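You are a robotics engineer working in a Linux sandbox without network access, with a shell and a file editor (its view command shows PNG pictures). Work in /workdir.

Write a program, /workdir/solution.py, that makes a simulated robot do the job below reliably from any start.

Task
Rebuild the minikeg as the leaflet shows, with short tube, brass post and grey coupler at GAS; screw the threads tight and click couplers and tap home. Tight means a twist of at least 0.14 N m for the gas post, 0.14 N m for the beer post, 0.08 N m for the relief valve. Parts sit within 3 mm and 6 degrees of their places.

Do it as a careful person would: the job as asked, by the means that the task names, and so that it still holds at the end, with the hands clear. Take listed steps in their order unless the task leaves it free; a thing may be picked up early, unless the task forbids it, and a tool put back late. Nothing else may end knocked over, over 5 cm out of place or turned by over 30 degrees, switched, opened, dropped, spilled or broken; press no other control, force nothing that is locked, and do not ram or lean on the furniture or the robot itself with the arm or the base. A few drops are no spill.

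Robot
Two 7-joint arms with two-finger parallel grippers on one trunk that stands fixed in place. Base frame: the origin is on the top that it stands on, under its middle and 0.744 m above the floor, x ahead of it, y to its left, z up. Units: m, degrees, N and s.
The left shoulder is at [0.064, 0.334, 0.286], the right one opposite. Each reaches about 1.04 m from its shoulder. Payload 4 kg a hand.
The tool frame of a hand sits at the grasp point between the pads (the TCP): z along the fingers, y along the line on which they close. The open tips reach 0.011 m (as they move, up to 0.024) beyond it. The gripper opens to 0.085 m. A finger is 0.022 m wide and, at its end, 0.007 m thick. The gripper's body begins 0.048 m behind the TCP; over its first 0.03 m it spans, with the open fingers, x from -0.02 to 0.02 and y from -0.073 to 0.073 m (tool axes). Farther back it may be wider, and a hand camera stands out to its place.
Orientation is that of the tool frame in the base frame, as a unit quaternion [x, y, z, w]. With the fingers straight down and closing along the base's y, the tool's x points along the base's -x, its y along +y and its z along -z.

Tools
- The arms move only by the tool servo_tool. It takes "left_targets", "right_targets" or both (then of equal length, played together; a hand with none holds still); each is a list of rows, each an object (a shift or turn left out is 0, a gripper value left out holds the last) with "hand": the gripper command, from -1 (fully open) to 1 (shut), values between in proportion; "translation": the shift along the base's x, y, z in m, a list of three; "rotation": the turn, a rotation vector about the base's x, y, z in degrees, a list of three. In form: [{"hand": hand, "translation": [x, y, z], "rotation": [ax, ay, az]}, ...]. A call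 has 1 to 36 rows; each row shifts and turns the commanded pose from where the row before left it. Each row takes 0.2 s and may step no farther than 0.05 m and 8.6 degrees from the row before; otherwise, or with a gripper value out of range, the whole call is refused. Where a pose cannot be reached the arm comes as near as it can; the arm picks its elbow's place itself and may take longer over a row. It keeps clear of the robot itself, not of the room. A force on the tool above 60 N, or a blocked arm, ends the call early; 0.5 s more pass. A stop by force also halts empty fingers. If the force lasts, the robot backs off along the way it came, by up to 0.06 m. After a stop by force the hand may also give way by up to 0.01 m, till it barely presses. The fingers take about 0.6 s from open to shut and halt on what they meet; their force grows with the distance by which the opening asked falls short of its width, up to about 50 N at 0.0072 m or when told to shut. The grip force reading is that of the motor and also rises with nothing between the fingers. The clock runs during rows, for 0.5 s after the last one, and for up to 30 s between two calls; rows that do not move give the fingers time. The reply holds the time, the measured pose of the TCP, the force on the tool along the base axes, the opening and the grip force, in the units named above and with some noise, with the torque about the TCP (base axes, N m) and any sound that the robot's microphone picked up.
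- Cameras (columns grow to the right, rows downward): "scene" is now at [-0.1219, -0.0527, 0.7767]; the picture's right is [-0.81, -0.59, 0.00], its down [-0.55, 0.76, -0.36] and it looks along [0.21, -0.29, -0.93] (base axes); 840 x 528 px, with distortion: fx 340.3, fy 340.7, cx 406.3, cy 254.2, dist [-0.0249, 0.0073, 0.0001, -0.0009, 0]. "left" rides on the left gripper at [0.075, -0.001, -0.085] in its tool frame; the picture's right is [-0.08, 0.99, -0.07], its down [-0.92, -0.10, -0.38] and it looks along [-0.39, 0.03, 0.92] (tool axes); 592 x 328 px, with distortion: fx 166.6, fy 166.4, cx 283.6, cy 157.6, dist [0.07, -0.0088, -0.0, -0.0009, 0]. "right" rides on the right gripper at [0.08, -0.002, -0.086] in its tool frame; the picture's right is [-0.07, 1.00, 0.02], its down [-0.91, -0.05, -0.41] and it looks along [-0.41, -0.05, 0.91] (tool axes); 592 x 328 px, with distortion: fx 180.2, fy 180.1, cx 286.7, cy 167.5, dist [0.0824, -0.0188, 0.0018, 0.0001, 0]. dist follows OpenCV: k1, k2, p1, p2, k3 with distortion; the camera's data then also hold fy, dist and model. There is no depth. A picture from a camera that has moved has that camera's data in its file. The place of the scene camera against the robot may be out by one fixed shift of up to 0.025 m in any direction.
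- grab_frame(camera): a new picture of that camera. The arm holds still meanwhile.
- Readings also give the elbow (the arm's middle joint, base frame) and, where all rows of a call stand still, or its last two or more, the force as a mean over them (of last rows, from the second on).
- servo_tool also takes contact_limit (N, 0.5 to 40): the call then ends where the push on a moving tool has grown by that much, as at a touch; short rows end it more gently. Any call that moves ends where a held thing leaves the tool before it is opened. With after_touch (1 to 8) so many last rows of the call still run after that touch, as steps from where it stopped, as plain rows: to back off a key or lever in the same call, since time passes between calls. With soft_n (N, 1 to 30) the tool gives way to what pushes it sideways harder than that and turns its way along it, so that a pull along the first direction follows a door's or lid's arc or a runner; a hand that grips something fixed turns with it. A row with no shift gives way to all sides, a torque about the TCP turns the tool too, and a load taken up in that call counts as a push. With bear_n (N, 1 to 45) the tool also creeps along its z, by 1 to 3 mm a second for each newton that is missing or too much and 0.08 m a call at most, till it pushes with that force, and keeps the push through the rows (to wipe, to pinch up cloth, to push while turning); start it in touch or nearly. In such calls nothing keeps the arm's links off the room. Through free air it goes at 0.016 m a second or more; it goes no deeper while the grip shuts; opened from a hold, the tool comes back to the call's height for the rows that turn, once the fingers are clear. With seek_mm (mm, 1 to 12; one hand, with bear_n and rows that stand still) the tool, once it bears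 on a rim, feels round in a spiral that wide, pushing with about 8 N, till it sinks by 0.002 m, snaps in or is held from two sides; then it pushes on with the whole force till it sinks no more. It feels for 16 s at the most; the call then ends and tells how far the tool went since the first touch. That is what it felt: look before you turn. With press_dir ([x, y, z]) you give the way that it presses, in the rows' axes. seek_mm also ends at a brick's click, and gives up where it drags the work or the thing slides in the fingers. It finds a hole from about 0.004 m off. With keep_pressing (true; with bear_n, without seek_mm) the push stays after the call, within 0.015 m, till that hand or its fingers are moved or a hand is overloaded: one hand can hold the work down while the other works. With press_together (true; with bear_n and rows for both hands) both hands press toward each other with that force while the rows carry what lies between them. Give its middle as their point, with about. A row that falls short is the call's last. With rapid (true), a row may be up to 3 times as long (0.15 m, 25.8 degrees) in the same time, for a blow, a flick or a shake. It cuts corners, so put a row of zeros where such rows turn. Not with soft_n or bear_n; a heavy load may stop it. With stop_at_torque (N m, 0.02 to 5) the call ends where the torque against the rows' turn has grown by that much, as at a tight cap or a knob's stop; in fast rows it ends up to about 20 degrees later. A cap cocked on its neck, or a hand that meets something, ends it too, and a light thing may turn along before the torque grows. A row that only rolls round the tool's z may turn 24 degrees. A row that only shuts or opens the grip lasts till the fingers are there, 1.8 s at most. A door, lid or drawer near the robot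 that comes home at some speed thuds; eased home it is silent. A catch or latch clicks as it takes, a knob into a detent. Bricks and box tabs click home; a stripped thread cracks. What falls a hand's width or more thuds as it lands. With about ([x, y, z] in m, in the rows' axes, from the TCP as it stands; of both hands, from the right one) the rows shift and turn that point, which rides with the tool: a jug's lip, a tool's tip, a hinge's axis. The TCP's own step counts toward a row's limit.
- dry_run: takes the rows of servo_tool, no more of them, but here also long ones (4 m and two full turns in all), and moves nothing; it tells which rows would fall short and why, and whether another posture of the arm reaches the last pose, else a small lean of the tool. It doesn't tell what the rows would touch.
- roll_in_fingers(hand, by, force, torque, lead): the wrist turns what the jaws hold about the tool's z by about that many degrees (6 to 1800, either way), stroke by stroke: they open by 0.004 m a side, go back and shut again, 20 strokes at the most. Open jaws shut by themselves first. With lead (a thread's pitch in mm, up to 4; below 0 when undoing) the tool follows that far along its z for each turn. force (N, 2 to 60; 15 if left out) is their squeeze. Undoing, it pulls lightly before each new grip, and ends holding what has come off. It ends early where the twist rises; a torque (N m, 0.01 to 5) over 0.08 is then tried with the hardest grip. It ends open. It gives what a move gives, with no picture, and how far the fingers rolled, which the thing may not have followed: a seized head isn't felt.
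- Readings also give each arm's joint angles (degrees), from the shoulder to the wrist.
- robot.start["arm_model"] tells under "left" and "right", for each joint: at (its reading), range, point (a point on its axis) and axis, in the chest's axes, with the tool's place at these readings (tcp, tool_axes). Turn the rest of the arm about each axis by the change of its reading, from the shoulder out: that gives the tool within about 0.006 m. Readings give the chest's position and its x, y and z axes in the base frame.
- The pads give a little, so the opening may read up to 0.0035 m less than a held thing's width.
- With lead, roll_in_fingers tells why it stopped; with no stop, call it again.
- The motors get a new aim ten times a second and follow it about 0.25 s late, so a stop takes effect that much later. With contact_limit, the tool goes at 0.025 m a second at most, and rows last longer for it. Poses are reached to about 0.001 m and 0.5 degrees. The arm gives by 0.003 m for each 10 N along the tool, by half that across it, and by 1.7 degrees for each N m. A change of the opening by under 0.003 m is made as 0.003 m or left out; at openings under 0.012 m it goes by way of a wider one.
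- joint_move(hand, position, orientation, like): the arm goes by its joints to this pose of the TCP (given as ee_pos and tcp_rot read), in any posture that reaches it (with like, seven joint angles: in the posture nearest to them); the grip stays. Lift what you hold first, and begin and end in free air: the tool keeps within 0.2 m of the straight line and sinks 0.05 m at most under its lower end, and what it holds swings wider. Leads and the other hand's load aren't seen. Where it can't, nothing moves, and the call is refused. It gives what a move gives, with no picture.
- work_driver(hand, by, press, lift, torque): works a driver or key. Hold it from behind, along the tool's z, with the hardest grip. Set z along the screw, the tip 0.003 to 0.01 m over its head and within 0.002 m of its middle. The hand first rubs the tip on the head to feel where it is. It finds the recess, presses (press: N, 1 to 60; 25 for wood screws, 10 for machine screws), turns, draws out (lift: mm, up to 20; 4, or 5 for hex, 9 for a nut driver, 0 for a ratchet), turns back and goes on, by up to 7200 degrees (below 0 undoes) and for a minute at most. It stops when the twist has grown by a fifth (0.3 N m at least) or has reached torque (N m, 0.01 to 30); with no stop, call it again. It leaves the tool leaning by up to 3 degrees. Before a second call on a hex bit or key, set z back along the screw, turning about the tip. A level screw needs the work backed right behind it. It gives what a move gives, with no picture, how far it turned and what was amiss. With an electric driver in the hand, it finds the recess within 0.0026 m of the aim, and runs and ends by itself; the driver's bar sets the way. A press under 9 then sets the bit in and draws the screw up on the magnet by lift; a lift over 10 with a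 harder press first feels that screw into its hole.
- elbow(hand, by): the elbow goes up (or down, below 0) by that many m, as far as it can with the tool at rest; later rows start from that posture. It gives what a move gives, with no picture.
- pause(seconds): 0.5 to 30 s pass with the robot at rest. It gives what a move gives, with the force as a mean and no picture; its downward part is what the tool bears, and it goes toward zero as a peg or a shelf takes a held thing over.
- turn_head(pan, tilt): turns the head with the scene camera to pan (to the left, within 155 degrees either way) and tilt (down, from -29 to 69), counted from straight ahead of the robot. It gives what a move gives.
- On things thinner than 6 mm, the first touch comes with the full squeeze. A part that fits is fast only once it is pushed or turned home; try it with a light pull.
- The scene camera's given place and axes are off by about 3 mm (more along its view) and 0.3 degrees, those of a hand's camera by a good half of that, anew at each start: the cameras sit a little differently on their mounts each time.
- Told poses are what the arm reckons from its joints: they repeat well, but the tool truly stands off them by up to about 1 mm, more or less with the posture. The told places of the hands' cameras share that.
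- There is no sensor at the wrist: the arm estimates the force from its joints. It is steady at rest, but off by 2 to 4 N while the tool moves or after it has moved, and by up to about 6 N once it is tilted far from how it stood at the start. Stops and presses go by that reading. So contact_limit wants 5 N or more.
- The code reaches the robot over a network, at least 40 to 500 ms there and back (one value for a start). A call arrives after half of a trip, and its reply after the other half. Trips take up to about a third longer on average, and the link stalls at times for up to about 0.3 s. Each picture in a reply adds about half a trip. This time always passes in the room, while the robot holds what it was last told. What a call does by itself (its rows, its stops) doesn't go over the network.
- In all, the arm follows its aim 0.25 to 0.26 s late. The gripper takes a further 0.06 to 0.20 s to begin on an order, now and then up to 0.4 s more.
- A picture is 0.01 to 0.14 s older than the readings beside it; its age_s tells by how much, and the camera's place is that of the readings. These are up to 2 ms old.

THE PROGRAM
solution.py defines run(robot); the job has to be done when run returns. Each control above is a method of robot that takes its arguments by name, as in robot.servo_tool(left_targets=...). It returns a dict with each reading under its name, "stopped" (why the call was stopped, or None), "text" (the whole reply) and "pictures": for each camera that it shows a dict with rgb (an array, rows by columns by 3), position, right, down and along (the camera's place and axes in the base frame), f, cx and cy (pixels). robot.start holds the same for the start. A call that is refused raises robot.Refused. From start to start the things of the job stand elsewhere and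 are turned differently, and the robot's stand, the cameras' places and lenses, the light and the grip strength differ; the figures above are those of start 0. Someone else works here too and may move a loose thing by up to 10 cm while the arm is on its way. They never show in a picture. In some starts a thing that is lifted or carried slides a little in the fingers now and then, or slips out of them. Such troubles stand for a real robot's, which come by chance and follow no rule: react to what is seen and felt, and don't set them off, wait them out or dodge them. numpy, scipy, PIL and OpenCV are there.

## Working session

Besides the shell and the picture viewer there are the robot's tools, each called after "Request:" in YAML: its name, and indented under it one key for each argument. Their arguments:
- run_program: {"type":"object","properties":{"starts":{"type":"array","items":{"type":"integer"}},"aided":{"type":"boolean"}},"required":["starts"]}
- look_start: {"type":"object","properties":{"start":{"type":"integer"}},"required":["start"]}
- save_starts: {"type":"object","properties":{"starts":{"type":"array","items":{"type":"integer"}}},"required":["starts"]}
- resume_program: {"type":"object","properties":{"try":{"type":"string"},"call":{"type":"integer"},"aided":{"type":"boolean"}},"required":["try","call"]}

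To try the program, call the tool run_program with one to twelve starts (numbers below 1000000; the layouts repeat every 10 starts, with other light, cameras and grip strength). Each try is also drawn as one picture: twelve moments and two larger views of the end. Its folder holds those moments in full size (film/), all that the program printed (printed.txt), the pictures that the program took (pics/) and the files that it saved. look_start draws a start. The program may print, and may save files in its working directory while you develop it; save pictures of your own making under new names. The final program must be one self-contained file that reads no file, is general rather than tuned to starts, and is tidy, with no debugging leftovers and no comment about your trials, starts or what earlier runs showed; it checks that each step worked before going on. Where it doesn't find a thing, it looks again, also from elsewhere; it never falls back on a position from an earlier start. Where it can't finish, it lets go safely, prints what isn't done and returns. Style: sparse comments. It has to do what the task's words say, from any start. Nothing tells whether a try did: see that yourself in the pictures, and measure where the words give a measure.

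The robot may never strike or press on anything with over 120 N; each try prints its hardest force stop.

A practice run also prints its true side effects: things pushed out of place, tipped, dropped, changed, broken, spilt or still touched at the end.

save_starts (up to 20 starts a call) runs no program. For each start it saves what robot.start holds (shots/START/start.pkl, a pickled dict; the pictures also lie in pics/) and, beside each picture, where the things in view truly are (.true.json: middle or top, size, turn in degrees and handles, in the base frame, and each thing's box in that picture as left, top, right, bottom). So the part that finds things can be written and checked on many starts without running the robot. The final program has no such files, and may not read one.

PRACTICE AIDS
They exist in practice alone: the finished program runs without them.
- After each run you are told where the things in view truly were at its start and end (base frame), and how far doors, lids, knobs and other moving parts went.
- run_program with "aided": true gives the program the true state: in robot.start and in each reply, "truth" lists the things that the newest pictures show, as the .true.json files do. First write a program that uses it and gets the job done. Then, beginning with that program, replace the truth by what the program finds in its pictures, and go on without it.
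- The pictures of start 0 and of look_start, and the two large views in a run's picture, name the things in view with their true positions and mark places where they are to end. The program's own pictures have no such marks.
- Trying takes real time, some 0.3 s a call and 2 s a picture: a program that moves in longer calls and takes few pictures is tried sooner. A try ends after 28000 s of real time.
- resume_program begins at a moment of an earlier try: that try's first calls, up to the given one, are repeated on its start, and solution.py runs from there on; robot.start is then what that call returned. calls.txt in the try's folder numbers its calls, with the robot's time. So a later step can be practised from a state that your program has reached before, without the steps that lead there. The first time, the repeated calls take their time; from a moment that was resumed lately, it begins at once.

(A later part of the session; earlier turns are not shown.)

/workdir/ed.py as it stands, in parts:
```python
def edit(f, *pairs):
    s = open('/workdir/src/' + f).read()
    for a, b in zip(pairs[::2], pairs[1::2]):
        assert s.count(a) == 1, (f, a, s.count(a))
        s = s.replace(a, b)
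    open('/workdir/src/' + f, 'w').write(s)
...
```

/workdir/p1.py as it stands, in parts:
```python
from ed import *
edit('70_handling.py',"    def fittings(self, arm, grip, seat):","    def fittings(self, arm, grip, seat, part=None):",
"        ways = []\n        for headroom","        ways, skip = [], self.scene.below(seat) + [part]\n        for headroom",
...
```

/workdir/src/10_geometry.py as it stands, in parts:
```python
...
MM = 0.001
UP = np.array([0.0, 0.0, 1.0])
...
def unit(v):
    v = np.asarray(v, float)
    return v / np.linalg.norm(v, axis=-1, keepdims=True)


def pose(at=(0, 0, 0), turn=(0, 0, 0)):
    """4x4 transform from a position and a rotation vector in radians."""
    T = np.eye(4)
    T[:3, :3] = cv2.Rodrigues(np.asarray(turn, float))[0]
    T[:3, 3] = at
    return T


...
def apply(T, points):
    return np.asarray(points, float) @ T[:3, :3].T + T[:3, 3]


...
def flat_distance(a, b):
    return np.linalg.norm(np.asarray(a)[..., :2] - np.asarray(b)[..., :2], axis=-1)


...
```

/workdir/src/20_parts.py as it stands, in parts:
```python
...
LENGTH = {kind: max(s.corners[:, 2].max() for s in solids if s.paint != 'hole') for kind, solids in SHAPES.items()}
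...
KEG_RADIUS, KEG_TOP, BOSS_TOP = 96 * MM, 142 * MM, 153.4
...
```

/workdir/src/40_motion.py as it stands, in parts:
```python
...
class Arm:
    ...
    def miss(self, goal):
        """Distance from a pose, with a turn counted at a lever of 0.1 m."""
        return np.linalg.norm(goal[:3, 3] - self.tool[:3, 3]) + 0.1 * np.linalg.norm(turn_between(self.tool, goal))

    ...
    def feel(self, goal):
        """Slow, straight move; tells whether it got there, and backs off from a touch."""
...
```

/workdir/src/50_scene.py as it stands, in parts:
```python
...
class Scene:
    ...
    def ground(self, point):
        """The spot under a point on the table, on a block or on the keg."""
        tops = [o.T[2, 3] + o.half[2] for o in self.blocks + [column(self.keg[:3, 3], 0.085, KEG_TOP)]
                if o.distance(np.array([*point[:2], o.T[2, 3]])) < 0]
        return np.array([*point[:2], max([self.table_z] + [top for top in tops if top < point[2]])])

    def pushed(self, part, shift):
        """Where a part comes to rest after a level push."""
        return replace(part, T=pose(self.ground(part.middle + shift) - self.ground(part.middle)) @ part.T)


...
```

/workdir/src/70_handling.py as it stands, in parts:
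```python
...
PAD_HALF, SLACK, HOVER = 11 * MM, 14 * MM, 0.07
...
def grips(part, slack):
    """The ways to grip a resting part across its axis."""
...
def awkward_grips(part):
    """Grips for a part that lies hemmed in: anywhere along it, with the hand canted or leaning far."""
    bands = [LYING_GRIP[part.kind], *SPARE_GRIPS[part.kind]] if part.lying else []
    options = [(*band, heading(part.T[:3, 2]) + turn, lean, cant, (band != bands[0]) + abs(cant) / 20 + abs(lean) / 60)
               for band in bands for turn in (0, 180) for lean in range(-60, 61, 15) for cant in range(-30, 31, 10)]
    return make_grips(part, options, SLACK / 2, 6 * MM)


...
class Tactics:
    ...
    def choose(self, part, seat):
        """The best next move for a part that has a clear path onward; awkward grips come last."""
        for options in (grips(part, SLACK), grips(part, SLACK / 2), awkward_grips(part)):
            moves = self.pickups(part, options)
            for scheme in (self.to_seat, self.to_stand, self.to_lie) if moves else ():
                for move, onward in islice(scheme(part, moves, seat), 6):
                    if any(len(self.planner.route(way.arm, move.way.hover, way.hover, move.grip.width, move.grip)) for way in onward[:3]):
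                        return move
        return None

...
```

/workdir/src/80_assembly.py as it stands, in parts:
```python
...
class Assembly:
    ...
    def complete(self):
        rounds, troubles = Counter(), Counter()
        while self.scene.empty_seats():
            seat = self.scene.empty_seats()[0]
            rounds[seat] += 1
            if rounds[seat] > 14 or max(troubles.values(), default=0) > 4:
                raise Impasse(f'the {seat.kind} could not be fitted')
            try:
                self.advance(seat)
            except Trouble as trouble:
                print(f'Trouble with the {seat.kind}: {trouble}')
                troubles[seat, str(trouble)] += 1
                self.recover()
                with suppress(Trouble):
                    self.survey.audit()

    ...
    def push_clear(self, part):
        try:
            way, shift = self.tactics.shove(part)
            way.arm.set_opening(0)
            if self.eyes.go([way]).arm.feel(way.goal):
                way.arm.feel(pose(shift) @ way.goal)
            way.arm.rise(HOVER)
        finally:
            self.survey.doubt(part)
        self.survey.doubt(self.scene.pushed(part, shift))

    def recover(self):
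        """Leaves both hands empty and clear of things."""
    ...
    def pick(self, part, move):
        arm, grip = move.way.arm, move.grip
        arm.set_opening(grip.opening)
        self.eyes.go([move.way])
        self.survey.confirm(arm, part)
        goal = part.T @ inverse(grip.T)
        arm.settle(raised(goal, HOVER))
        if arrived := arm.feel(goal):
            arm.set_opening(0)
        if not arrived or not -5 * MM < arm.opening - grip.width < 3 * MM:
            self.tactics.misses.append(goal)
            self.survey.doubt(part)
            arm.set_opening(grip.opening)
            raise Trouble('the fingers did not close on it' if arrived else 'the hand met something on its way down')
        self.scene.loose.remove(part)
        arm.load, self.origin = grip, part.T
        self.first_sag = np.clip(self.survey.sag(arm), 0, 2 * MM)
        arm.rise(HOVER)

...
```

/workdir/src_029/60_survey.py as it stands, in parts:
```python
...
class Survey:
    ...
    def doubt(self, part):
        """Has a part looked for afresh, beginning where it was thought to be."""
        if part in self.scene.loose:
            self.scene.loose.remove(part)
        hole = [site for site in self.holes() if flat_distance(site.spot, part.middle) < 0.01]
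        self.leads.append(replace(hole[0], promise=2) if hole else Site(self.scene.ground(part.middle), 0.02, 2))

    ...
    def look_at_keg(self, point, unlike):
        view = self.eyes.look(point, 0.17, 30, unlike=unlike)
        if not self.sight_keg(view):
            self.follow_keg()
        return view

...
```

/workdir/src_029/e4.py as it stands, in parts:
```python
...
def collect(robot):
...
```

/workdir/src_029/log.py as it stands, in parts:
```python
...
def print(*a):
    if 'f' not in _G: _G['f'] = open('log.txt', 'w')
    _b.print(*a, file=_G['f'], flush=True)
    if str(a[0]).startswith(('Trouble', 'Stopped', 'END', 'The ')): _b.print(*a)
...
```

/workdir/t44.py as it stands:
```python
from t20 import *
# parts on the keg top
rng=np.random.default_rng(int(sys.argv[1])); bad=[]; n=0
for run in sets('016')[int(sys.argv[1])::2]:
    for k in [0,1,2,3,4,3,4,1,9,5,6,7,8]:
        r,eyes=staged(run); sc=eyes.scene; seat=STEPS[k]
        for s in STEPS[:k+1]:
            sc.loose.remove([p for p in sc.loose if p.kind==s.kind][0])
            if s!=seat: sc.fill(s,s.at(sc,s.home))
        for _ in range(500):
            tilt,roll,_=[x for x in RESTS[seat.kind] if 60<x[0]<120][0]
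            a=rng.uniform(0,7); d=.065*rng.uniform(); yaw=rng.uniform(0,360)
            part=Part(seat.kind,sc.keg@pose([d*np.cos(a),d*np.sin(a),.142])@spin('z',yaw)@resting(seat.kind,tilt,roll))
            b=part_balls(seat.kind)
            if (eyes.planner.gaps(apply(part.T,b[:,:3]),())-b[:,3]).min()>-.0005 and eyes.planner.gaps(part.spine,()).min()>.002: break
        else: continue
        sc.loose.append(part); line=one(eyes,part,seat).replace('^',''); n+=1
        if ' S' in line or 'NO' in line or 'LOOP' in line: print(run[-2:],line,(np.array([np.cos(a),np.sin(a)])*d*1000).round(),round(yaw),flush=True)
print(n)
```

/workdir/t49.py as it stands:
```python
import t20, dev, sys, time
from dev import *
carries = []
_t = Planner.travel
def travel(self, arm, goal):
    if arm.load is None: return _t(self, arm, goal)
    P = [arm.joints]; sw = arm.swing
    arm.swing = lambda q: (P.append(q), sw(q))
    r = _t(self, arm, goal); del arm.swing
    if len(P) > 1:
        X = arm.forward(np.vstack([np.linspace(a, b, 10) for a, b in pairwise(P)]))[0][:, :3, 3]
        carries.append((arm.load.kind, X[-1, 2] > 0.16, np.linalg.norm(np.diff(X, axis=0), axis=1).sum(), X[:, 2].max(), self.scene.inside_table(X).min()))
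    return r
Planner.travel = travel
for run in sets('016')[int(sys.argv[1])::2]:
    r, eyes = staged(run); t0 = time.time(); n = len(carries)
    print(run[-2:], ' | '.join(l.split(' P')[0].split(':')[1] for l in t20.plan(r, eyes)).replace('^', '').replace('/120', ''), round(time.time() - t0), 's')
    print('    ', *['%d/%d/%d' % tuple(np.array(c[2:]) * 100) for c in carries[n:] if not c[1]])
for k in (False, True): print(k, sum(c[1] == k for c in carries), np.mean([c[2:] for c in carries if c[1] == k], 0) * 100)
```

```bash
cd /workdir; cat > e.py <<'EOF'
from ed import *
edit('80_assembly.py',
"""        if arrived := arm.feel(goal):
""", """        if arrived := arm.feel(goal) and arm.miss(goal) < 3 * MM:
""",
"""'the hand met something on its way down')""", """'the hand did not get down to it')""",
"""max(troubles.values(), default=0) > 4:""", """max(troubles.values(), default=0) > 6:""",
"""        self.survey.doubt(self.scene.pushed(part, shift))
""", """        self.survey.doubt(self.scene.pushed(part, shift))
        self.survey.look_at_keg(apply(self.scene.keg, KEG_TOP * UP), ())
""")
edit('70_handling.py',
"""        \"\"\"The best next move for a part that has a clear path onward; awkward grips come last.\"\"\"
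        for options in (grips(part, SLACK), grips(part, SLACK / 2), awkward_grips(part)):
""", """        \"\"\"The best next move for a part that has a clear path onward; narrow and awkward grips come last, or after misses.\"\"\"
        tiers = [grips(part, SLACK), grips(part, SLACK / 2), awkward_grips(part)]
        first = sum(flat_distance(T[:3, 3], part.middle) < LENGTH[part.kind] for T in self.misses) // 2
        for options in tiers[first:] + tiers[:first]:
""")
edit('50_scene.py',
"""        return replace(part, T=pose(self.ground(part.middle + shift) - self.ground(part.middle)) @ part.T)
""", """        start, end = self.ground(part.middle), self.ground(part.middle + shift)
        return replace(part, T=pose(end - start + 0.25 * (start[2] - end[2]) * unit(shift)) @ part.T)
""",
"""Where a part comes to rest after a level push.""", """Where a part comes to rest after a level push; a little farther on if it goes over an edge.""")
EOF
python3 e.py; ./mk.sh
export OMP_NUM_THREADS=1; (timeout 550 python3 t44.py 0 > o0.txt 2>&1 & timeout 550 python3 t44.py 1 > o1.txt 2>&1; wait); cat o0.txt o1.txt
```

```text
2354 solution.py
30 poppet: Sl6 r70 [-12. -15.] 242
30 gaspos: Sl6v l130 l60 r0/120 [ 27. -16.] 84
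32 tap: NO WAY TO PICK IT UP [-24. -13.] 15
34 shortt: Sr5 r100! l95 [ 4. 15.] 264
34 poppet: Sr3 l80 [4. 2.] 281
36 shortt: Sl6 r65 [14. -8.] 310
36 poppet: Sl6v l70 [ 19. -29.] 242
36 shortt: Sl6 r65 [  3. -13.] 334
38 poppet: Sr6v r30! [32. 19.] 121
38 beerpo: Sl6v r60! r0/120 [ 26. -17.] 265
65
31 poppet: Sr6 r80 [ 9. -9.] 289
31 beerpo: Sr6 r50 r0/120 [ 23. -10.] 351
31 gascou: NO WAY TO PICK IT UP [-1.  1.] 29
31 beerco: Sr6v r54 r0 [ 41. -30.] 330
35 poppet: Sl6 r70 [5. 3.] 300
35 gascou: Sl6v r63 l0 [49. 39.] 30
37 tap: NO WAY TO PICK IT UP [11.  3.] 104
37 beerpo: Sr6v r110 r50 l0/120 [-34. -26.] 41
65
```

```bash
cd /workdir; python3 - <<'EOF'
# how large is the miss after feel(goal) in ordinary picks? 
import re,glob
print(open('src/log.py').read())
EOF
```

```text
import pickle, time as _time, traceback as _tb
np.set_printoptions(precision=1, suppress=True, linewidth=200)
REC = dict(pics=[], tag=[], calls=[], n=0)
NAMES = {'short dip tube': 'short tube', 'long dip tube': 'long tube', 'keg tap': 'tap'}
_G = {}
import builtins as _b
def print(*a):
    if 'f' not in _G: _G['f'] = open('log.txt', 'w')
    _b.print(*a, file=_G['f'], flush=True)
    if str(a[0]).startswith(('Trouble', 'Stopped', 'END', 'The ')): _b.print(*a)
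_call = Link.call
def _logged(self, control, **a):
    REC['n'] += 1; _G['link'] = self
    if self.readings['clock'] > _G.get('cap', 4500): raise SystemError('dev time cap')
    reply = _call(self, control, **a)
    REC['calls'].append((REC['n'], control, a, '/'.join(REC['tag']), {k: v for k, v in reply.items() if k not in ('pictures', 'text')}))
    if control == 'grab_frame':
        e = _G['eyes']; sc = e.scene
        REC['pics'].append(dict(camera=a['camera'], n=REC['n'], tag='/'.join(REC['tag']), truth=reply.get('truth'), read={k: v for k, v in self.readings.items() if k.endswith(('ee_pos', 'tcp_rot', 'width', 'angles', 'clock'))},
            load={m.name: m.load and dict(vars(m.load)) for m in e.arms}, fix={m.name: m.camera_fix for m in e.arms}, scene=(sc.table_z, sc.table, sc.leaflet, None if sc.keg is None else sc.keg.copy()),
            blocks=[(b.T, b.half) for b in sc.blocks], loose=[(p.kind, p.T, p.buried) for p in sc.loose], fitted=[(STEPS.index(s), T) for s, T in sc.fitted.items()]))
        for m in e.arms:
            if m.load and m.name == a['camera'] and reply.get('truth'): print('      load truth', m.load.kind, 'pic', len(REC['pics']), 'open %.1f' % (m.opening * 1000), _against(m.load.kind, m.tool @ m.load.T, m.tool))
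    extra = [l for l in reply.get('text', '').split('\n') if l and not l.startswith(('clock', 'left_', 'right_', 'chest ', 'head pan', 'left joints allow', 'right joints allow', 'stops so far', 'strokes'))]
    if control == 'roll_in_fingers':
        m = _G['eyes'].arms[a['hand'] == 'right']; _G['rolled'] = _G.get('rolled', 0) + reply.get('fingers rolled', 0)
        extra = [] if len(extra) == 1 and _G['rolled'] > 130 else extra + [f"sum {_G['rolled']} q7 {np.degrees(m.joints[6]):.0f} open {m.opening * 1000:.1f} at {m.tool[:3, 3] * 1000} F {m.reading('ft_force')}"]
    if extra and control != 'grab_frame': print('      [%d %s]' % (REC['n'], control), ' | '.join(extra)[:400])
    return reply
Link.call = _logged
def _against(kind, T, frame=np.eye(4)):
    ts = [t for t in _G['link'].readings.get('truth') or [] if NAMES.get(t['name'], t['name']) == kind]
    if not ts: return ''
    c = apply(T, [{'gas coupler': 0.0095, 'tap': 0.02}.get(kind, 0), 0, LENGTH[kind] / 2]); t = min(ts, key=lambda t: np.linalg.norm(t['centre'] - c))
    yaw = ' yaw %.0f' % ((t['yaw'] - 90 - heading(T[:3, 0]) + 180) % 360 - 180) if kind in SPOUTED and T[2, 2] > .9 else ''
    return f"true-mine {frame[:3, :3].T @ (t['centre'] - c) * 1000} tilt {t['tilt']}/{degrees_between(T[:3, 2], UP):.0f}{yaw}"
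def _wrap(cls, name, before=None, after=None):
    f = getattr(cls, name, None)
    if f is None: return
    def g(self, *a, **k):
        REC['tag'].append(name)
        if before: print('  ' * (len(REC['tag']) - 1) + f"{name} t={_G['link'].readings['clock']:.0f} n={REC['n']} pic={len(REC['pics'])}", before(self, *a))
        try: r = f(self, *a, **k)
        finally: REC['tag'].pop()
        if after: print('  ' * (len(REC['tag']) + 1) + name + ' ->', after(self, r, *a))
        return r
    setattr(cls, name, g)
_init = Eyes.__init__
def _eyes(self, link, *a): _G['eyes'] = self; _G['link'] = link; REC['start'] = dict(link.robot.start); _init(self, link, *a)
Eyes.__init__ = _eyes
def _part(p): return f"{p.kind} {p.middle * 1000} tilt {degrees_between(p.T[:3, 2], UP):.0f} share {p.share:.2f} ev {p.evidence:.0f} {_against(p.kind, p.T)}"
def _ex0(s, site, kinds): _G['known'] = list(s.scene.loose); return f'{site.spot * 1000} {site.depth:.3f} promise {site.promise:.2f}'
def _delta(A, B): return f"{(B - A)[:3, 3] * 1000} {np.degrees(turn_between(A, B))}"
def _keg(s, T):
    t = [t for t in _G['link'].readings.get('truth') or [] if t['name'] == 'party minikeg']
    return f"{T[:3, 3] * 1000} {heading(T[:3, 0]):.1f} " + (f"true {t[0]['centre'][:2]} {t[0]['foot_top_z'][0]} {t[0]['yaw']}" if t else '')
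def _c0(s, arm, part): _G['T'] = part.middle; return ''
def _s0(s, *a): _G['rolled'] = 0; return ''
def _l0(s, arm, *a): _G['L'] = arm.load.T; return ''
_wrap(Survey, 'calibrate', lambda s: '', lambda s, r: _keg(s, s.scene.keg) + ''.join(' ' + _delta(np.eye(4), m.camera_fix) for m in s.arms))
_wrap(Survey, 'touch', None, lambda s, r, tops: f'{r * 1000:.1f} seen {tops[0][2] * 1000:.1f}')
_wrap(Assembly, 'align', lambda s, seat: _against(seat.kind, seat.at(s.scene, seat.home)))
_wrap(Survey, 'search')
_wrap(Survey, 'busy_sites', lambda s, v, a: f'{a.spot * 1000} {a.radius} {s.missing()}', lambda s, r, *a: [round(float(q.promise), 2) for q in r])
_wrap(Survey, 'examine', _ex0, lambda s, r, *a: r and _part(r))
_wrap(Survey, 'confirm', _c0, lambda s, r, arm, p: f"moved {(p.middle - _G['T']) * 1000} {_against(p.kind, p.T)}")
def _k0(s, v): _G['K'] = s.scene.keg
_sk = Survey.sight_keg
def _sight(s, v):
    K = s.scene.keg; r = _sk(s, v); print('      sight_keg', r, _delta(K, s.scene.keg) + ' %.2f %.0f' % support([v], s.scene.keg_solids(), s.scene.keg)); return r
Survey.sight_keg = _sight
_wrap(Survey, 'sag', None, lambda s, r, arm: '%.1f' % (r * 1000))
_wrap(Survey, 'shows_seated', None, lambda s, r, v, seat: f'{seat.kind} {seat.port} {r}')
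_wrap(Survey, 'spout_error', None, lambda s, r, seat: f'{r:.1f} ' + _against(seat.kind, seat.at(s.scene, seat.home)))
_wrap(Survey, 'audit')
_wrap(Survey, 'follow_keg', lambda s: '', lambda s, r: _keg(s, s.scene.keg))
_low = Arm.lower
def _lower(m, *a):
    r = _low(m, *a)
    if m.load and 'insert' in REC['tag']: print('        lower', r, 'foot', (inverse(_G['eyes'].scene.keg) @ m.tool @ m.load.T)[:3, 3] * 1000, 'F', m.reading('ft_force'), 'n', REC['n'])
    return r
Arm.lower = _lower
_ease = Arm.ease_off
def _ease_off(m):
    if 'press' in REC['tag']: print('        pressed give %.1f' % (m.give * 1000), 'z %.1f' % (m.tool[2, 3] * 1000), 'F', m.reading('ft_force'))
    _ease(m)
Arm.ease_off = _ease_off
_wrap(Assembly, 'insert')
_wrap(Assembly, 'press', lambda s, arm, *a: 'z %.1f' % (arm.tool[2, 3] * 1000))
_wrap(Eyes, 'sweep')
_wrap(Assembly, 'advance', lambda s, seat: f'{seat.kind} {seat.port}')
_wrap(Assembly, 'pick', lambda s, p, m: f'{p.kind} {m.way.arm.name} slant {m.grip.slant:.0f} open {m.grip.opening * 1000:.0f} q {np.degrees(m.way.posture).round()}')
_wrap(Assembly, 'set_down', lambda s, *a: '')
_wrap(Assembly, 'fit', lambda s, *a: '', lambda s, r, arm, seat: _against(seat.kind, seat.at(s.scene, seat.home)))
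_wrap(Assembly, 'screw', _s0)
_wrap(Assembly, 'recover', lambda s, *a: '')
_run = run
def run(robot):
    t0 = _time.process_time()
    try: _run(robot)
    except Exception as e: print('CRASH', _tb.format_exc()); _b.print('CRASH', repr(e))
    finally:
        pickle.dump(REC, open('rec.pkl', 'wb')); import resource; print('END t=%.0f calls %d pics %d cpu %.0f rss %.0f' % (_G['link'].readings['clock'], REC['n'], len(REC['pics']), _time.process_time() - t0, resource.getrusage(0).ru_maxrss / 1024))
```

```bash
cd /workdir; cat > t53.py <<'EOF'
import pickle,glob,numpy as np,gc
out=[]
for f in sorted(glob.glob('data/029_*/rec.pkl')+glob.glob('data/030_*/rec.pkl')):
    R=pickle.load(open(f,'rb')); C=R['calls']
    for a,b in zip(C,C[1:]):
        if b[3].endswith('pick') and 'contact_limit' in b[2] and not b[4]['stopped']:
            h='left' if 'left_targets' in b[2] else 'right'
            want=np.sum([r['translation'] for r in b[2][h+'_targets']],0)
            got=np.array(b[4][h+'_ee_pos'])-np.array(a[4][h+'_ee_pos'])
            out.append(np.linalg.norm(want-got)*1000)
    del R,C; gc.collect()
print(len(out),np.sort(out).round(1)[-25:],np.median(out))
EOF
python3 t53.py; export OMP_NUM_THREADS=1; (timeout 500 python3 t49.py 0 > o0.txt 2>&1 & timeout 500 python3 t49.py 1 > o1.txt 2>&1; wait); cat o0.txt o1.txt
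```

```text
198 [ 1.   1.   1.   1.   1.   1.1  1.1  1.1  1.1  1.1  1.1  1.1  1.1  1.1
  1.2  1.2  1.2  1.2  1.2  1.4  1.4  1.4  1.5  1.5 12.1] 0.6557438524302251
30  r110 r60 l0 |  r0 |  l0 |  r0 |  l0 |  r60 r0 |  r120 r60 r0 |  r53 r0 |  r124 r64 r0 |  l0 26 s
     37/21/7 14/9/10 17/14/17 17/9/6 23/9/16 11/9/9 6/9/15 8/9/18
32  r70 r60 r0 |  r0 |  r0 |  r0 |  r0 |  r110 r60 r0 |  l60 l0 |  r53 r0 |  r54 r0 |  r0 22 s
     20/14/23 4/9/20 9/9/13 20/14/17 5/9/13 7/9/9 7/9/12
34  r60 r0 |  r60 |  r0 |  r0 |  r0 |  r50 r0 |  r50 r0 |  r53 r0 |  r74 r54 r0 |  r0 21 s
     27/14/3 2/9/11 14/14/7 8/9/17 11/9/15 11/9/13
36  r90 r60 r0 |  r0 |  r0 |  r0 |  r0 |  r50 r0 |  l60 l0 |  r114 r53 r0 |  r54 r0 |  r0 26 s
     8/9/10 25/14/8 7/9/18 9/9/10 3/10/15 11/14/14 6/10/13
38  r60 r0 |  r0 |  r0 |  r0 |  r0 |  r50 r0 |  r50 r0 |  r63 r0 |  l54 r0 |  r0 17 s
     23/10/6 10/9/6 11/9/13 15/14/12 5/10/14
False 33 [12.87 11.13 12.98]
True 50 [36.21 26.83 16.97]
31  r50 r0 |  r0 |  r0 |  r0 |  r0 |  r110 l50 l0 |  r110 l60 r0 |  r53 r0 |  r54 r0 |  r0 22 s
     25/14/10 1/9/13 12/9/14 7/9/7 76/39/6 4/9/18 22/14/4
33  Sr8v r90 r50 r0 |  r15 |  l0 |  r90 |  l15 |  l30! r0 |  l70 r50 l0 |  r104 l53 l0 |  l54 l0 |  r0 33 s
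     18/9/19 19/14/34 30/16/12 44/21/4 2/9/36 52/27/6 39/14/23 18/10/18
35  l90 l60 l0 |  r0 |  r0 |  r0 |  r0 |  r60 l0 |  r50 l0 |  r54 r0 |  r54 r0 |  r0 18 s
     60/32/12 7/9/16 10/9/10 13/9/7 9/9/5 17/14/4
37  r90! r60 r0 |  r0 |  r0 |  r0 |  r0 |  l60 r0 |  r100 r60 r0 |  r63 r0 |  r54 r0 |  r0 24 s
     18/9/17 14/14/10 26/14/10 5/9/11 31/21/11 42/20/10 37/13/3
39  r60 r0 |  r0 |  r0 |  r0 |  r0 |  r60 r0 |  l60 l0 |  r53 r0 |  r124 r54 r0 |  r0 19 s
     20/14/3 9/9/13 6/9/9 17/9/6 5/9/12 11/14/12
False 34 [21.86 14.27 12.41]
True 50 [35.92 26.91 17.46]
```

```bash
cd /workdir; sed -i 's/arm.feel(goal) and arm.miss(goal) < 3 \* MM/arm.feel(goal) and arm.miss(goal) < 4 * MM/' src/80_assembly.py; ./mk.sh; export OMP_NUM_THREADS=1; (timeout 500 python3 t21.py 0 > o0.txt 2>&1 & timeout 500 python3 t21.py 1 > o1.txt 2>&1; wait); cat o0.txt o1.txt | cut -c1-600; ./mk.sh src/log.py; cp -r src src_031
```

```text
2354 solution.py
30 relief: Sr16v r60 r0/120 | shortt: r75 | longtu: Sl16v l68 | poppet: r75! r70 | poppet: NO WAY TO PICK IT UP [ 0.18 -0.09] keg 0.213 blk 0.009 | gaspos: r45! r0/120 | beerpo: r100 r60 r0/120 | gascou: r124 r64 r0 | beerco: r74 r64 r0 | tap: l75! l0 51
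32 relief: l45! l0/120 | shortt: r55! | longtu: r118! r68 | poppet: r100 r70 | poppet: r110! l70 | gaspos: r50 r0/120 | beerpo: r110 l60 l0/120 | gascou: r124 r53 r0 | beerco: r54 r0 | tap: l120 l70 r0 61
34 relief: Sr8v r60 r0/120 | shortt: r105 r85 | longtu: r88! r68 | poppet: r70 | poppet: Sr14v r70 | gaspos: r130 r60 r0/120 | beerpo: r110 r60 r0/120 | gascou: r124 r64 r0 | beerco: r124! r54 r0 | tap: r80! r0 69
36 relief: Sr16v r60 r0/120 | shortt: r75 | longtu: l58 | poppet: r30! | poppet: r90! | gaspos: r45! r0/120 | beerpo: r60! r0/120 | gascou: r53 r0 | beerco: r54 r0 | tap: r60 r0 23
38 relief: Sr8v r60 r0/120 | shortt: r85! | longtu: l88 | poppet: r105! r90 | poppet: r110 r90 | gaspos: r50 r0/120 | beerpo: r45! r0/120 | gascou: r54 r0 | beerco: r54 r0 | tap: r90 r0 36
31 relief: Sr11v r60 r0/120 | shortt: Sr11v r75 | longtu: l58 | poppet: r120! r70 | poppet: r60! | gaspos: r50 r0/120 | beerpo: r75! r0/120 | gascou: r33! r0 | beerco: r64 r0 | tap: l120 r90 r0 44
33 relief: Sl8v l60 l50 r0/120 | shortt: r85! r75 | longtu: r68 | poppet: r110 l70 | poppet: l110! r80 | gaspos: l90 r50 l0/120 | beerpo: l110 r50 l0/120 | gascou: r134 r64 r0 | beerco: Sl9v l104 r54 l0 | tap: r120! r70 l0 72
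35 relief: r60 r0/120 | shortt: r115! r65 | longtu: l28! | poppet: r110 r80 | poppet: Sr8v r70 | gaspos: r100 r60 l0/120 | beerpo: l45! l0/120 | gascou: Sl8v r53 r0 | beerco: NO WAY TO PICK IT UP [ 0.13 -0.33] keg 0.149 blk 0.076 | tap: r60 r0 62
37 relief: Sr14v r60 r0/120 | shortt: r75! | longtu: r88! r68 | poppet: r75! r70 | poppet: Sr15v r80 | gaspos: l120 l60 r0/120 | beerpo: l50 l0/120 | gascou: r138! r63 l0 | beerco: r54 r0 | tap: r60 r0 49
39 relief: Sr3v Sr3v r90! r50 r0/120 | shortt: r85! | longtu: l88 | poppet: NO WAY TO PICK IT UP [ 0.12 -0.73] keg 0.485 blk 0.198 | poppet: l80 | gaspos: l60 r0/120 | beerpo: r120 r60 l0/120 | gascou: r114 r63 r0 | beerco: r94! r54 r0 | tap: r60 r0 35
2459 solution.py
```

Request:
run_program:
  starts: [102,103,104,105,106,107]

```text
start 102: the program ran to its end; ended at 1760 s after 875 calls; force stops 0; side effects: none; picture: runs/031_start102/film.png
truly, at the start (base frame, m): party minikeg middle [0.292, -0.299, 0.073], turned 107.0 degrees; short dip tube middle [0.278, -0.547, 0.018], turned -153.0 degrees; poppet middle [0.222, -0.738, 0.016], turned -128.0 degrees; long dip tube middle [0.192, -0.117, 0.063], turned 99.0 degrees; poppet middle [0.162, -0.062, 0.049], turned -154.0 degrees; gas post middle [0.308, -0.474, 0.009], turned 142.0 degrees; gas coupler middle [0.354, -0.558, 0.008], turned -134.0 degrees; beer post middle [0.311, -0.028, 0.009], turned -65.0 degrees; beer coupler middle [0.303, 0.054, 0.011], turned 33.0 degrees; relief valve middle [0.143, -0.46, 0.006], turned 125.0 degrees; keg tap middle [0.15, 0.002, 0.057], turned 119.0 degrees; low oak block middle [0.148, -0.623, 0.026], turned 59.0 degrees
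truly, at the end (base frame, m): party minikeg middle [0.292, -0.296, 0.073], turned 108.0 degrees; gas post middle [0.31, -0.352, 0.163], turned -126.0 degrees; gas coupler middle [0.301, -0.354, 0.19], turned 107.0 degrees; beer post middle [0.274, -0.241, 0.163], turned 53.0 degrees; beer coupler middle [0.142, 0.326, 0.011], turned -154.0 degrees; relief valve middle [0.323, -0.287, 0.155], turned 64.0 degrees; keg tap middle [0.15, 0.002, 0.057], turned 119.0 degrees; low oak block middle [0.148, -0.623, 0.026], turned 59.0 degrees; leaflet middle [-0.075, -0.602, 0.128], turned 94.0 degrees
Trouble with the relief valve: it has slipped out of the hand
Trouble with the gas post: it has slipped out of the hand
Trouble with the beer coupler: it has slipped out of the hand
Trouble with the beer coupler: it has slipped out of the hand
Trouble with the beer coupler: it has slipped out of the hand
Trouble with the beer coupler: it has slipped out of the hand
Trouble with the beer coupler: no clear path
Trouble with the beer coupler: no clear path
Trouble with the beer coupler: no clear path
Trouble with the beer coupler: no clear path
Trouble with the beer coupler: no clear path
Trouble with the beer coupler: no clear path
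Trouble with the beer coupler: no clear path
Stopped: the beer coupler could not be fitted. Not fitted: beer coupler (BEER), tap (BEER)
END t=1760 calls 875 pics 167 cpu 165 rss 454

start 103: the program ran to its end; ended at 2200 s after 1106 calls; force stops 0; side effects: none; picture: runs/031_start103/film.png
truly, at the start (base frame, m): party minikeg middle [0.22, -0.076, 0.077], turned -103.0 degrees; short dip tube middle [0.138, 0.267, 0.021], turned -143.0 degrees; poppet middle [0.162, 0.225, 0.005], turned 93.0 degrees; long dip tube middle [0.221, -0.327, 0.067], turned -170.0 degrees; poppet middle [0.251, -0.381, 0.053], turned 23.0 degrees; gas post middle [0.034, 0.098, 0.012], turned -1.0 degrees; gas coupler middle [0.012, 0.212, 0.012], turned -31.0 degrees; beer post middle [0.007, -0.158, 0.012], turned -6.0 degrees; beer coupler middle [0.133, -0.262, 0.015], turned -6.0 degrees; relief valve middle [0.189, 0.086, 0.009], turned -126.0 degrees; keg tap middle [0.263, -0.445, 0.061], turned -61.0 degrees; leaflet middle [0.487, 0.192, 0.132], turned -90.0 degrees; high oak block middle [0.251, -0.381, 0.019], turned -61.0 degrees
truly, at the end (base frame, m): party minikeg middle [0.22, -0.077, 0.077], turned -103.0 degrees; gas post middle [0.233, -0.02, 0.166], turned 157.0 degrees; gas coupler middle [0.242, -0.022, 0.194], turned -103.0 degrees; beer post middle [0.206, -0.133, 0.166], turned -39.0 degrees; beer coupler middle [0.206, -0.133, 0.194], turned 63.0 degrees; relief valve middle [0.188, -0.069, 0.159], turned 115.0 degrees; keg tap middle [0.187, -0.129, 0.236], turned -103.0 degrees; high oak block middle [0.251, -0.381, 0.019], turned -61.0 degrees
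Trouble with the poppet: no clear path
The poppet is missing from the BEER port
Trouble with the poppet: the fingers did not close on it
Trouble with the poppet: the fingers did not close on it
Trouble with the poppet: the fingers did not close on it
Trouble with the poppet: the fingers did not close on it
END t=2200 calls 1106 pics 188 cpu 200 rss 461

start 104: the program ran to its end; ended at 2037 s after 884 calls; force stops 0; side effects: none; picture: runs/031_start104/film.png
truly, at the start (base frame, m): party minikeg middle [0.276, -0.274, 0.073], turned -146.0 degrees; short dip tube middle [0.043, -0.439, 0.018], turned 72.0 degrees; poppet middle [0.407, -0.655, 0.016], turned 46.0 degrees; long dip tube middle [0.224, -0.08, 0.063], turned -140.0 degrees; poppet middle [0.214, -0.019, 0.049], turned -127.0 degrees; gas post middle [0.334, -0.049, 0.009], turned 22.0 degrees; gas coupler middle [0.288, -0.459, 0.009], turned -175.0 degrees; beer post middle [0.403, -0.465, 0.009], turned -64.0 degrees; beer coupler middle [0.182, 0.114, 0.011], turned 117.0 degrees; relief valve middle [0.441, -0.543, 0.006], turned -101.0 degrees; keg tap middle [0.225, 0.045, 0.057], turned 99.0 degrees; low oak block middle [0.212, -0.61, 0.006], turned 147.0 degrees; high oak block middle [0.214, -0.019, 0.016], turned 99.0 degrees
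truly, at the end (base frame, m): party minikeg middle [0.276, -0.274, 0.073], turned -146.0 degrees; short dip tube middle [0.043, -0.439, 0.018], turned 72.0 degrees; poppet middle [0.407, -0.655, 0.016], turned 46.0 degrees; long dip tube middle [0.224, -0.08, 0.063], turned -140.0 degrees; poppet middle [0.214, -0.019, 0.049], turned -127.0 degrees; gas post middle [0.334, -0.049, 0.009], turned 22.0 degrees; gas coupler middle [0.288, -0.459, 0.009], turned -175.0 degrees; beer post middle [0.403, -0.465, 0.009], turned -64.0 degrees; beer coupler middle [0.182, 0.114, 0.011], turned 117.0 degrees; relief valve middle [0.305, -0.548, 0.006], turned -33.0 degrees; keg tap middle [0.225, 0.045, 0.057], turned 99.0 degrees; low oak block middle [0.212, -0.61, 0.006], turned 147.0 degrees; leaflet middle [-0.03, -0.689, 0.128], turned 87.0 degrees
Stopped: the relief valve could not be fitted. Not fitted: relief valve (lid), short tube (GAS), long tube (BEER), poppet (GAS), poppet (BEER), gas post (GAS), beer post (BEER), gas coupler (GAS), beer coupler (BEER), tap (BEER)
END t=2037 calls 884 pics 195 cpu 218 rss 708

start 105: the program ran to its end; ended at 1456 s after 728 calls; force stops 0; side effects: none; picture: runs/031_start105/film.png
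truly, at the start (base frame, m): party minikeg middle [0.219, -0.206, 0.076], turned 87.0 degrees; short dip tube middle [0.299, -0.376, 0.02], turned 5.0 degrees; poppet middle [0.181, -0.62, 0.018], turned -155.0 degrees; long dip tube middle [0.171, 0.007, 0.065], turned 41.0 degrees; poppet middle [0.198, 0.063, 0.051], turned 38.0 degrees; gas post middle [0.364, 0.074, 0.011], turned 61.0 degrees; gas coupler middle [0.364, -0.454, 0.011], turned -118.0 degrees; beer post middle [0.385, -0.076, 0.011], turned 95.0 degrees; beer coupler middle [0.397, -0.319, 0.014], turned -111.0 degrees; relief valve middle [0.243, -0.364, 0.008], turned 58.0 degrees; keg tap middle [0.242, 0.111, 0.059], turned 65.0 degrees
truly, at the end (base frame, m): party minikeg middle [0.22, -0.206, 0.076], turned 87.0 degrees; poppet middle [0.223, -0.148, 0.167], turned -35.0 degrees; long dip tube middle [0.223, -0.148, 0.09], turned 35.0 degrees; poppet middle [0.216, -0.264, 0.167], turned 40.0 degrees; gas post middle [0.217, -0.264, 0.165], turned -117.0 degrees; gas coupler middle [0.207, -0.264, 0.192], turned 86.0 degrees; beer post middle [0.223, -0.148, 0.165], turned 16.0 degrees; beer coupler middle [0.223, -0.148, 0.192], turned -119.0 degrees; relief valve middle [0.252, -0.208, 0.158], turned -34.0 degrees; keg tap middle [0.243, -0.149, 0.235], turned 87.0 degrees; low oak block middle [0.096, -0.485, 0.008], turned 41.0 degrees
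END t=1456 calls 728 pics 125 cpu 108 rss 474

start 106: the program ran to its end; ended at 1574 s after 759 calls; force stops 0; side effects: none; picture: runs/031_start106/film.png
truly, at the start (base frame, m): party minikeg middle [0.236, -0.266, 0.073], turned 98.0 degrees; short dip tube middle [0.326, -0.634, 0.017], turned 37.0 degrees; poppet middle [0.448, -0.34, 0.016], turned -17.0 degrees; long dip tube middle [0.171, -0.073, 0.063], turned 169.0 degrees; poppet middle [0.207, -0.022, 0.049], turned -140.0 degrees; gas post middle [0.329, -0.144, 0.008], turned -35.0 degrees; gas coupler middle [0.337, -0.425, 0.008], turned 16.0 degrees; beer post middle [0.418, 0.005, 0.008], turned -36.0 degrees; beer coupler middle [0.368, -0.556, 0.011], turned 72.0 degrees; relief valve middle [0.364, -0.503, 0.005], turned -27.0 degrees; keg tap middle [0.259, 0.017, 0.057], turned 55.0 degrees; low oak block middle [0.254, -0.574, 0.005], turned 87.0 degrees
truly, at the end (base frame, m): party minikeg middle [0.238, -0.266, 0.073], turned 98.0 degrees; poppet middle [0.23, -0.209, 0.165], turned 26.0 degrees; poppet middle [0.245, -0.323, 0.165], turned 158.0 degrees; gas post middle [0.245, -0.324, 0.163], turned -76.0 degrees; gas coupler middle [0.236, -0.325, 0.19], turned 96.0 degrees; beer post middle [0.23, -0.209, 0.163], turned 13.0 degrees; beer coupler middle [0.23, -0.209, 0.19], turned 136.0 degrees; relief valve middle [0.269, -0.262, 0.155], turned -69.0 degrees; keg tap middle [0.249, -0.206, 0.232], turned 98.0 degrees; low oak block middle [0.254, -0.574, 0.005], turned 87.0 degrees; leaflet middle [-0.052, -0.628, 0.128], turned 90.0 degrees
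Trouble with the gas post: the fingers did not close on it
END t=1574 calls 759 pics 134 cpu 125 rss 456

start 107: the program ran to its end; ended at 1497 s after 732 calls; force stops 0; side effects: none; picture: runs/031_start107/film.png
truly, at the start (base frame, m): party minikeg middle [0.265, -0.3, 0.074], turned -143.0 degrees; short dip tube middle [0.264, -0.664, 0.019], turned 165.0 degrees; poppet middle [0.385, -0.557, 0.017], turned -100.0 degrees; long dip tube middle [0.194, -0.083, 0.064], turned 100.0 degrees; poppet middle [0.18, -0.023, 0.05], turned 79.0 degrees; gas post middle [0.353, 0.055, 0.01], turned -160.0 degrees; gas coupler middle [0.361, -0.617, 0.009], turned -18.0 degrees; beer post middle [0.317, -0.069, 0.01], turned 177.0 degrees; beer coupler middle [0.427, -0.536, 0.012], turned 69.0 degrees; keg tap middle [0.187, 0.042, 0.058], turned 102.0 degrees; low oak block middle [0.197, -0.56, 0.007], turned 61.0 degrees
truly, at the end (base frame, m): party minikeg middle [0.264, -0.3, 0.074], turned -143.0 degrees; poppet middle [0.218, -0.334, 0.166], turned -105.0 degrees; poppet middle [0.311, -0.264, 0.166], turned 30.0 degrees; gas post middle [0.311, -0.265, 0.164], turned 117.0 degrees; gas coupler middle [0.317, -0.273, 0.191], turned -142.0 degrees; beer post middle [0.218, -0.334, 0.164], turned 71.0 degrees; beer coupler middle [0.218, -0.334, 0.191], turned -91.0 degrees; relief valve middle [0.245, -0.274, 0.156], turned 87.0 degrees; keg tap middle [0.206, -0.319, 0.233], turned -143.0 degrees; low oak block middle [0.197, -0.56, 0.007], turned 61.0 degrees; leaflet middle [-0.079, -0.623, 0.129], turned 85.0 degrees
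END t=1497 calls 732 pics 132 cpu 142 rss 474
```

```bash
cd /workdir; cp -r runs/031_start* data/; df -h . | tail -1; grep -v "examine\|busy_sites\|sweep" data/031_start104/log.txt | cut -c1-220 | head -90
```

```text
/dev/vda        252G   12G   70G  15% /
calibrate t=21 n=11 pic=3 
    touch -> 149.4 seen 149.6
  calibrate -> [ 275.8 -273.3   -4. ] -146.2  [ 2.  -0.9 -1. ] [ 0.  -0.   0.1] [ 1.8  1.6 -1.7] [-0.  -0.  -0.1]
advance t=1130 n=439 pic=108 relief valve lid
  pick t=1506 n=588 pic=141 relief valve right slant 100 open 34 q [-36.  43.   0. 105. -15.  37. 126.]
    confirm t=1525 n=593 pic=141 
      confirm -> moved [ 0.5 -1.2 -0. ] 
      sag -> -0.7
  set_down t=1535 n=599 pic=143 
advance t=1550 n=608 pic=143 relief valve lid
  pick t=1558 n=612 pic=145 relief valve right slant 100 open 34 q [-49.  38.   0. 118. -16.  31. 140.]
    confirm t=1571 n=615 pic=145 
      confirm -> moved [ 0.1 -0.1 -0. ] 
      sag -> -0.2
  set_down t=1581 n=621 pic=147 
advance t=1595 n=630 pic=147 relief valve lid
  pick t=1604 n=634 pic=149 relief valve right slant 100 open 34 q [-50.  37.   0. 124. -18.  27. -38.]
    confirm t=1616 n=636 pic=149 
      confirm -> moved [-0.4 -0.2 -0. ] 
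      sag -> 0.3
  set_down t=1626 n=642 pic=151 
advance t=1639 n=651 pic=151 relief valve lid
  pick t=1644 n=655 pic=153 relief valve right slant 100 open 34 q [-49.  37.   0. 123. -19.  27. -40.]
    confirm t=1651 n=657 pic=153 
      confirm -> moved [-0.3 -0.2 -0. ] 
      sag -> -0.7
  set_down t=1661 n=663 pic=155 
advance t=1675 n=672 pic=155 relief valve lid
  pick t=1680 n=676 pic=157 relief valve right slant 100 open 34 q [-50.  36.   0. 125. -20.  25. -40.]
    confirm t=1687 n=678 pic=157 
      confirm -> moved [ 0.1 -0.  -0. ] 
      sag -> 0.4
  set_down t=1697 n=684 pic=159 
advance t=1711 n=693 pic=159 relief valve lid
  pick t=1716 n=697 pic=161 relief valve right slant 100 open 34 q [-50.  36.   0. 125. -20.  25. -41.]
    confirm t=1723 n=699 pic=161 
      confirm -> moved [ 0.1 -0.1 -0. ] 
      sag -> 2.0
  set_down t=1733 n=705 pic=163 
advance t=1746 n=714 pic=163 relief valve lid
  pick t=1752 n=718 pic=165 relief valve right slant 100 open 34 q [-50.  36.   0. 124. -21.  25. -43.]
    confirm t=1759 n=720 pic=165 
      confirm -> moved [-0.2 -0.2 -0. ] 
      sag -> 0.6
  set_down t=1769 n=726 pic=167 
advance t=1783 n=735 pic=167 relief valve lid
  pick t=1788 n=739 pic=169 relief valve right slant 100 open 34 q [-50.  36.   0. 125. -22.  25. -44.]
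    confirm t=1795 n=741 pic=169 
      confirm -> moved [ 0.4  0.2 -0. ] 
      sag -> 1.3
  set_down t=1805 n=747 pic=171 
advance t=1818 n=756 pic=171 relief valve lid
  pick t=1824 n=760 pic=173 relief valve right slant 110 open 34 q [-59.  39.   0. 122. -32.  34. -30.]
    confirm t=1830 n=762 pic=173 
      confirm -> moved [-0.3 -0.3 -0. ] 
      sag -> -0.3
  set_down t=1840 n=768 pic=175 
advance t=1854 n=777 pic=175 relief valve lid
  pick t=1859 n=781 pic=177 relief valve right slant 110 open 34 q [-59.  39.   0. 122. -33.  33. -31.]
    confirm t=1866 n=783 pic=177 
      confirm -> moved [ 0.  -0.4 -0. ] 
      sag -> -0.8
  set_down t=1876 n=789 pic=179 
advance t=1890 n=798 pic=179 relief valve lid
  pick t=1896 n=802 pic=181 relief valve right slant 110 open 34 q [-59.  39.   0. 122. -34.  33. -31.]
    confirm t=1902 n=804 pic=181 
      confirm -> moved [-0.  -0.4 -0. ] 
      sag -> 0.1
  set_down t=1912 n=810 pic=183 
advance t=1926 n=819 pic=183 relief valve lid
  pick t=1931 n=823 pic=185 relief valve right slant 110 open 34 q [-59.  39.   0. 123. -34.  33. -31.]
    confirm t=1938 n=825 pic=185 
      confirm -> moved [-0.  -0.2 -0. ] 
      sag -> -0.1
  set_down t=1948 n=831 pic=187 
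advance t=1961 n=840 pic=187 relief valve lid
  pick t=1967 n=844 pic=189 relief valve right slant 110 open 34 q [-59.  39.   0. 123. -35.  32. -31.]
    confirm t=1974 n=846 pic=189 
      confirm -> moved [ 0.2 -0.2 -0. ] 
      sag -> -0.7
  set_down t=1983 n=852 pic=191 
advance t=1997 n=861 pic=191 relief valve lid
  pick t=2002 n=865 pic=193 relief valve right slant 110 open 34 q [-60.  39.   0. 123. -35.  32. -31.]
    confirm t=2008 n=867 pic=193 
      confirm -> moved [-0.4 -0.1 -0. ] 
      sag -> -0.9
  set_down t=2018 n=873 pic=195 
Stopped: the relief valve could not be fitted. Not fitted: relief valve (lid), short tube (GAS), long tube (BEER), poppet (GAS), poppet (BEER), gas post (GAS), beer post (BEER), gas coupler (GAS), beer coupler (BEER), ta
recover t=2032 n=882 pic=195 
END t=2037 calls 884 pics 195 cpu 218 rss 708
```

```bash
cd /workdir; grep "examine ->" data/031_start104/log.txt | cut -c1-220 | head -60
```

```text
    examine -> long tube [223.1 -80.   63. ] tilt 0 share 0.66 ev 121 
    examine -> poppet [213.9 -18.9  48.6] tilt 0 share 0.66 ev 58 
    examine -> tap [204.8  42.2  57.3] tilt 0 share 0.58 ev 149 
    examine -> beer coupler [181.2 114.5  11.3] tilt 94 share 0.64 ev 216 
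    examine -> gas post [333.7 -48.8   8.9] tilt 90 share 0.66 ev 237 
    examine -> gas coupler [ 297.  -460.5   11.7] tilt 93 share 0.63 ev 255 
    examine -> beer post [ 402.8 -465.3    9.2] tilt 90 share 0.51 ev 164 
    examine -> relief valve [ 440.8 -543.1    5.5] tilt 90 share 0.65 ev 141 
    examine -> poppet [ 407.5 -654.7   16.5] tilt 0 share 0.63 ev 79 
    examine -> None
    examine -> None
    examine -> None
    examine -> None
    examine -> None
    examine -> None
    examine -> None
    examine -> None
    examine -> None
    examine -> None
    examine -> None
    examine -> None
      examine -> None
      examine -> None
      examine -> short tube [ 256.4 -247.4  168.1] tilt 180 share 0.38 ev 48 
      examine -> relief valve [ 330.  -571.1    6.1] tilt 90 share 0.58 ev 88 
      examine -> relief valve [ 306.9 -549.7    6.1] tilt 90 share 0.53 ev 73 
      examine -> relief valve [ 311.9 -549.6    5.9] tilt 90 share 0.64 ev 124 
      examine -> relief valve [ 301.7 -548.2    5.8] tilt 90 share 0.65 ev 127 
      examine -> relief valve [ 304.4 -549.2    5.8] tilt 90 share 0.66 ev 131 
      examine -> relief valve [ 308.5 -551.7    5.8] tilt 90 share 0.63 ev 124 
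      examine -> relief valve [ 306.3 -550.4    5.7] tilt 90 share 0.66 ev 131 
      examine -> relief valve [ 302.5 -548.     5.6] tilt 90 share 0.64 ev 125 
      examine -> relief valve [ 304.6 -548.8    5.7] tilt 90 share 0.65 ev 127 
      examine -> relief valve [ 304.7 -548.6    5.7] tilt 90 share 0.63 ev 122 
      examine -> relief valve [ 304.7 -548.4    5.6] tilt 90 share 0.62 ev 118 
      examine -> relief valve [ 304.8 -548.7    5.6] tilt 90 share 0.65 ev 127 
      examine -> relief valve [ 304.4 -549.3    5.7] tilt 90 share 0.64 ev 125 
```

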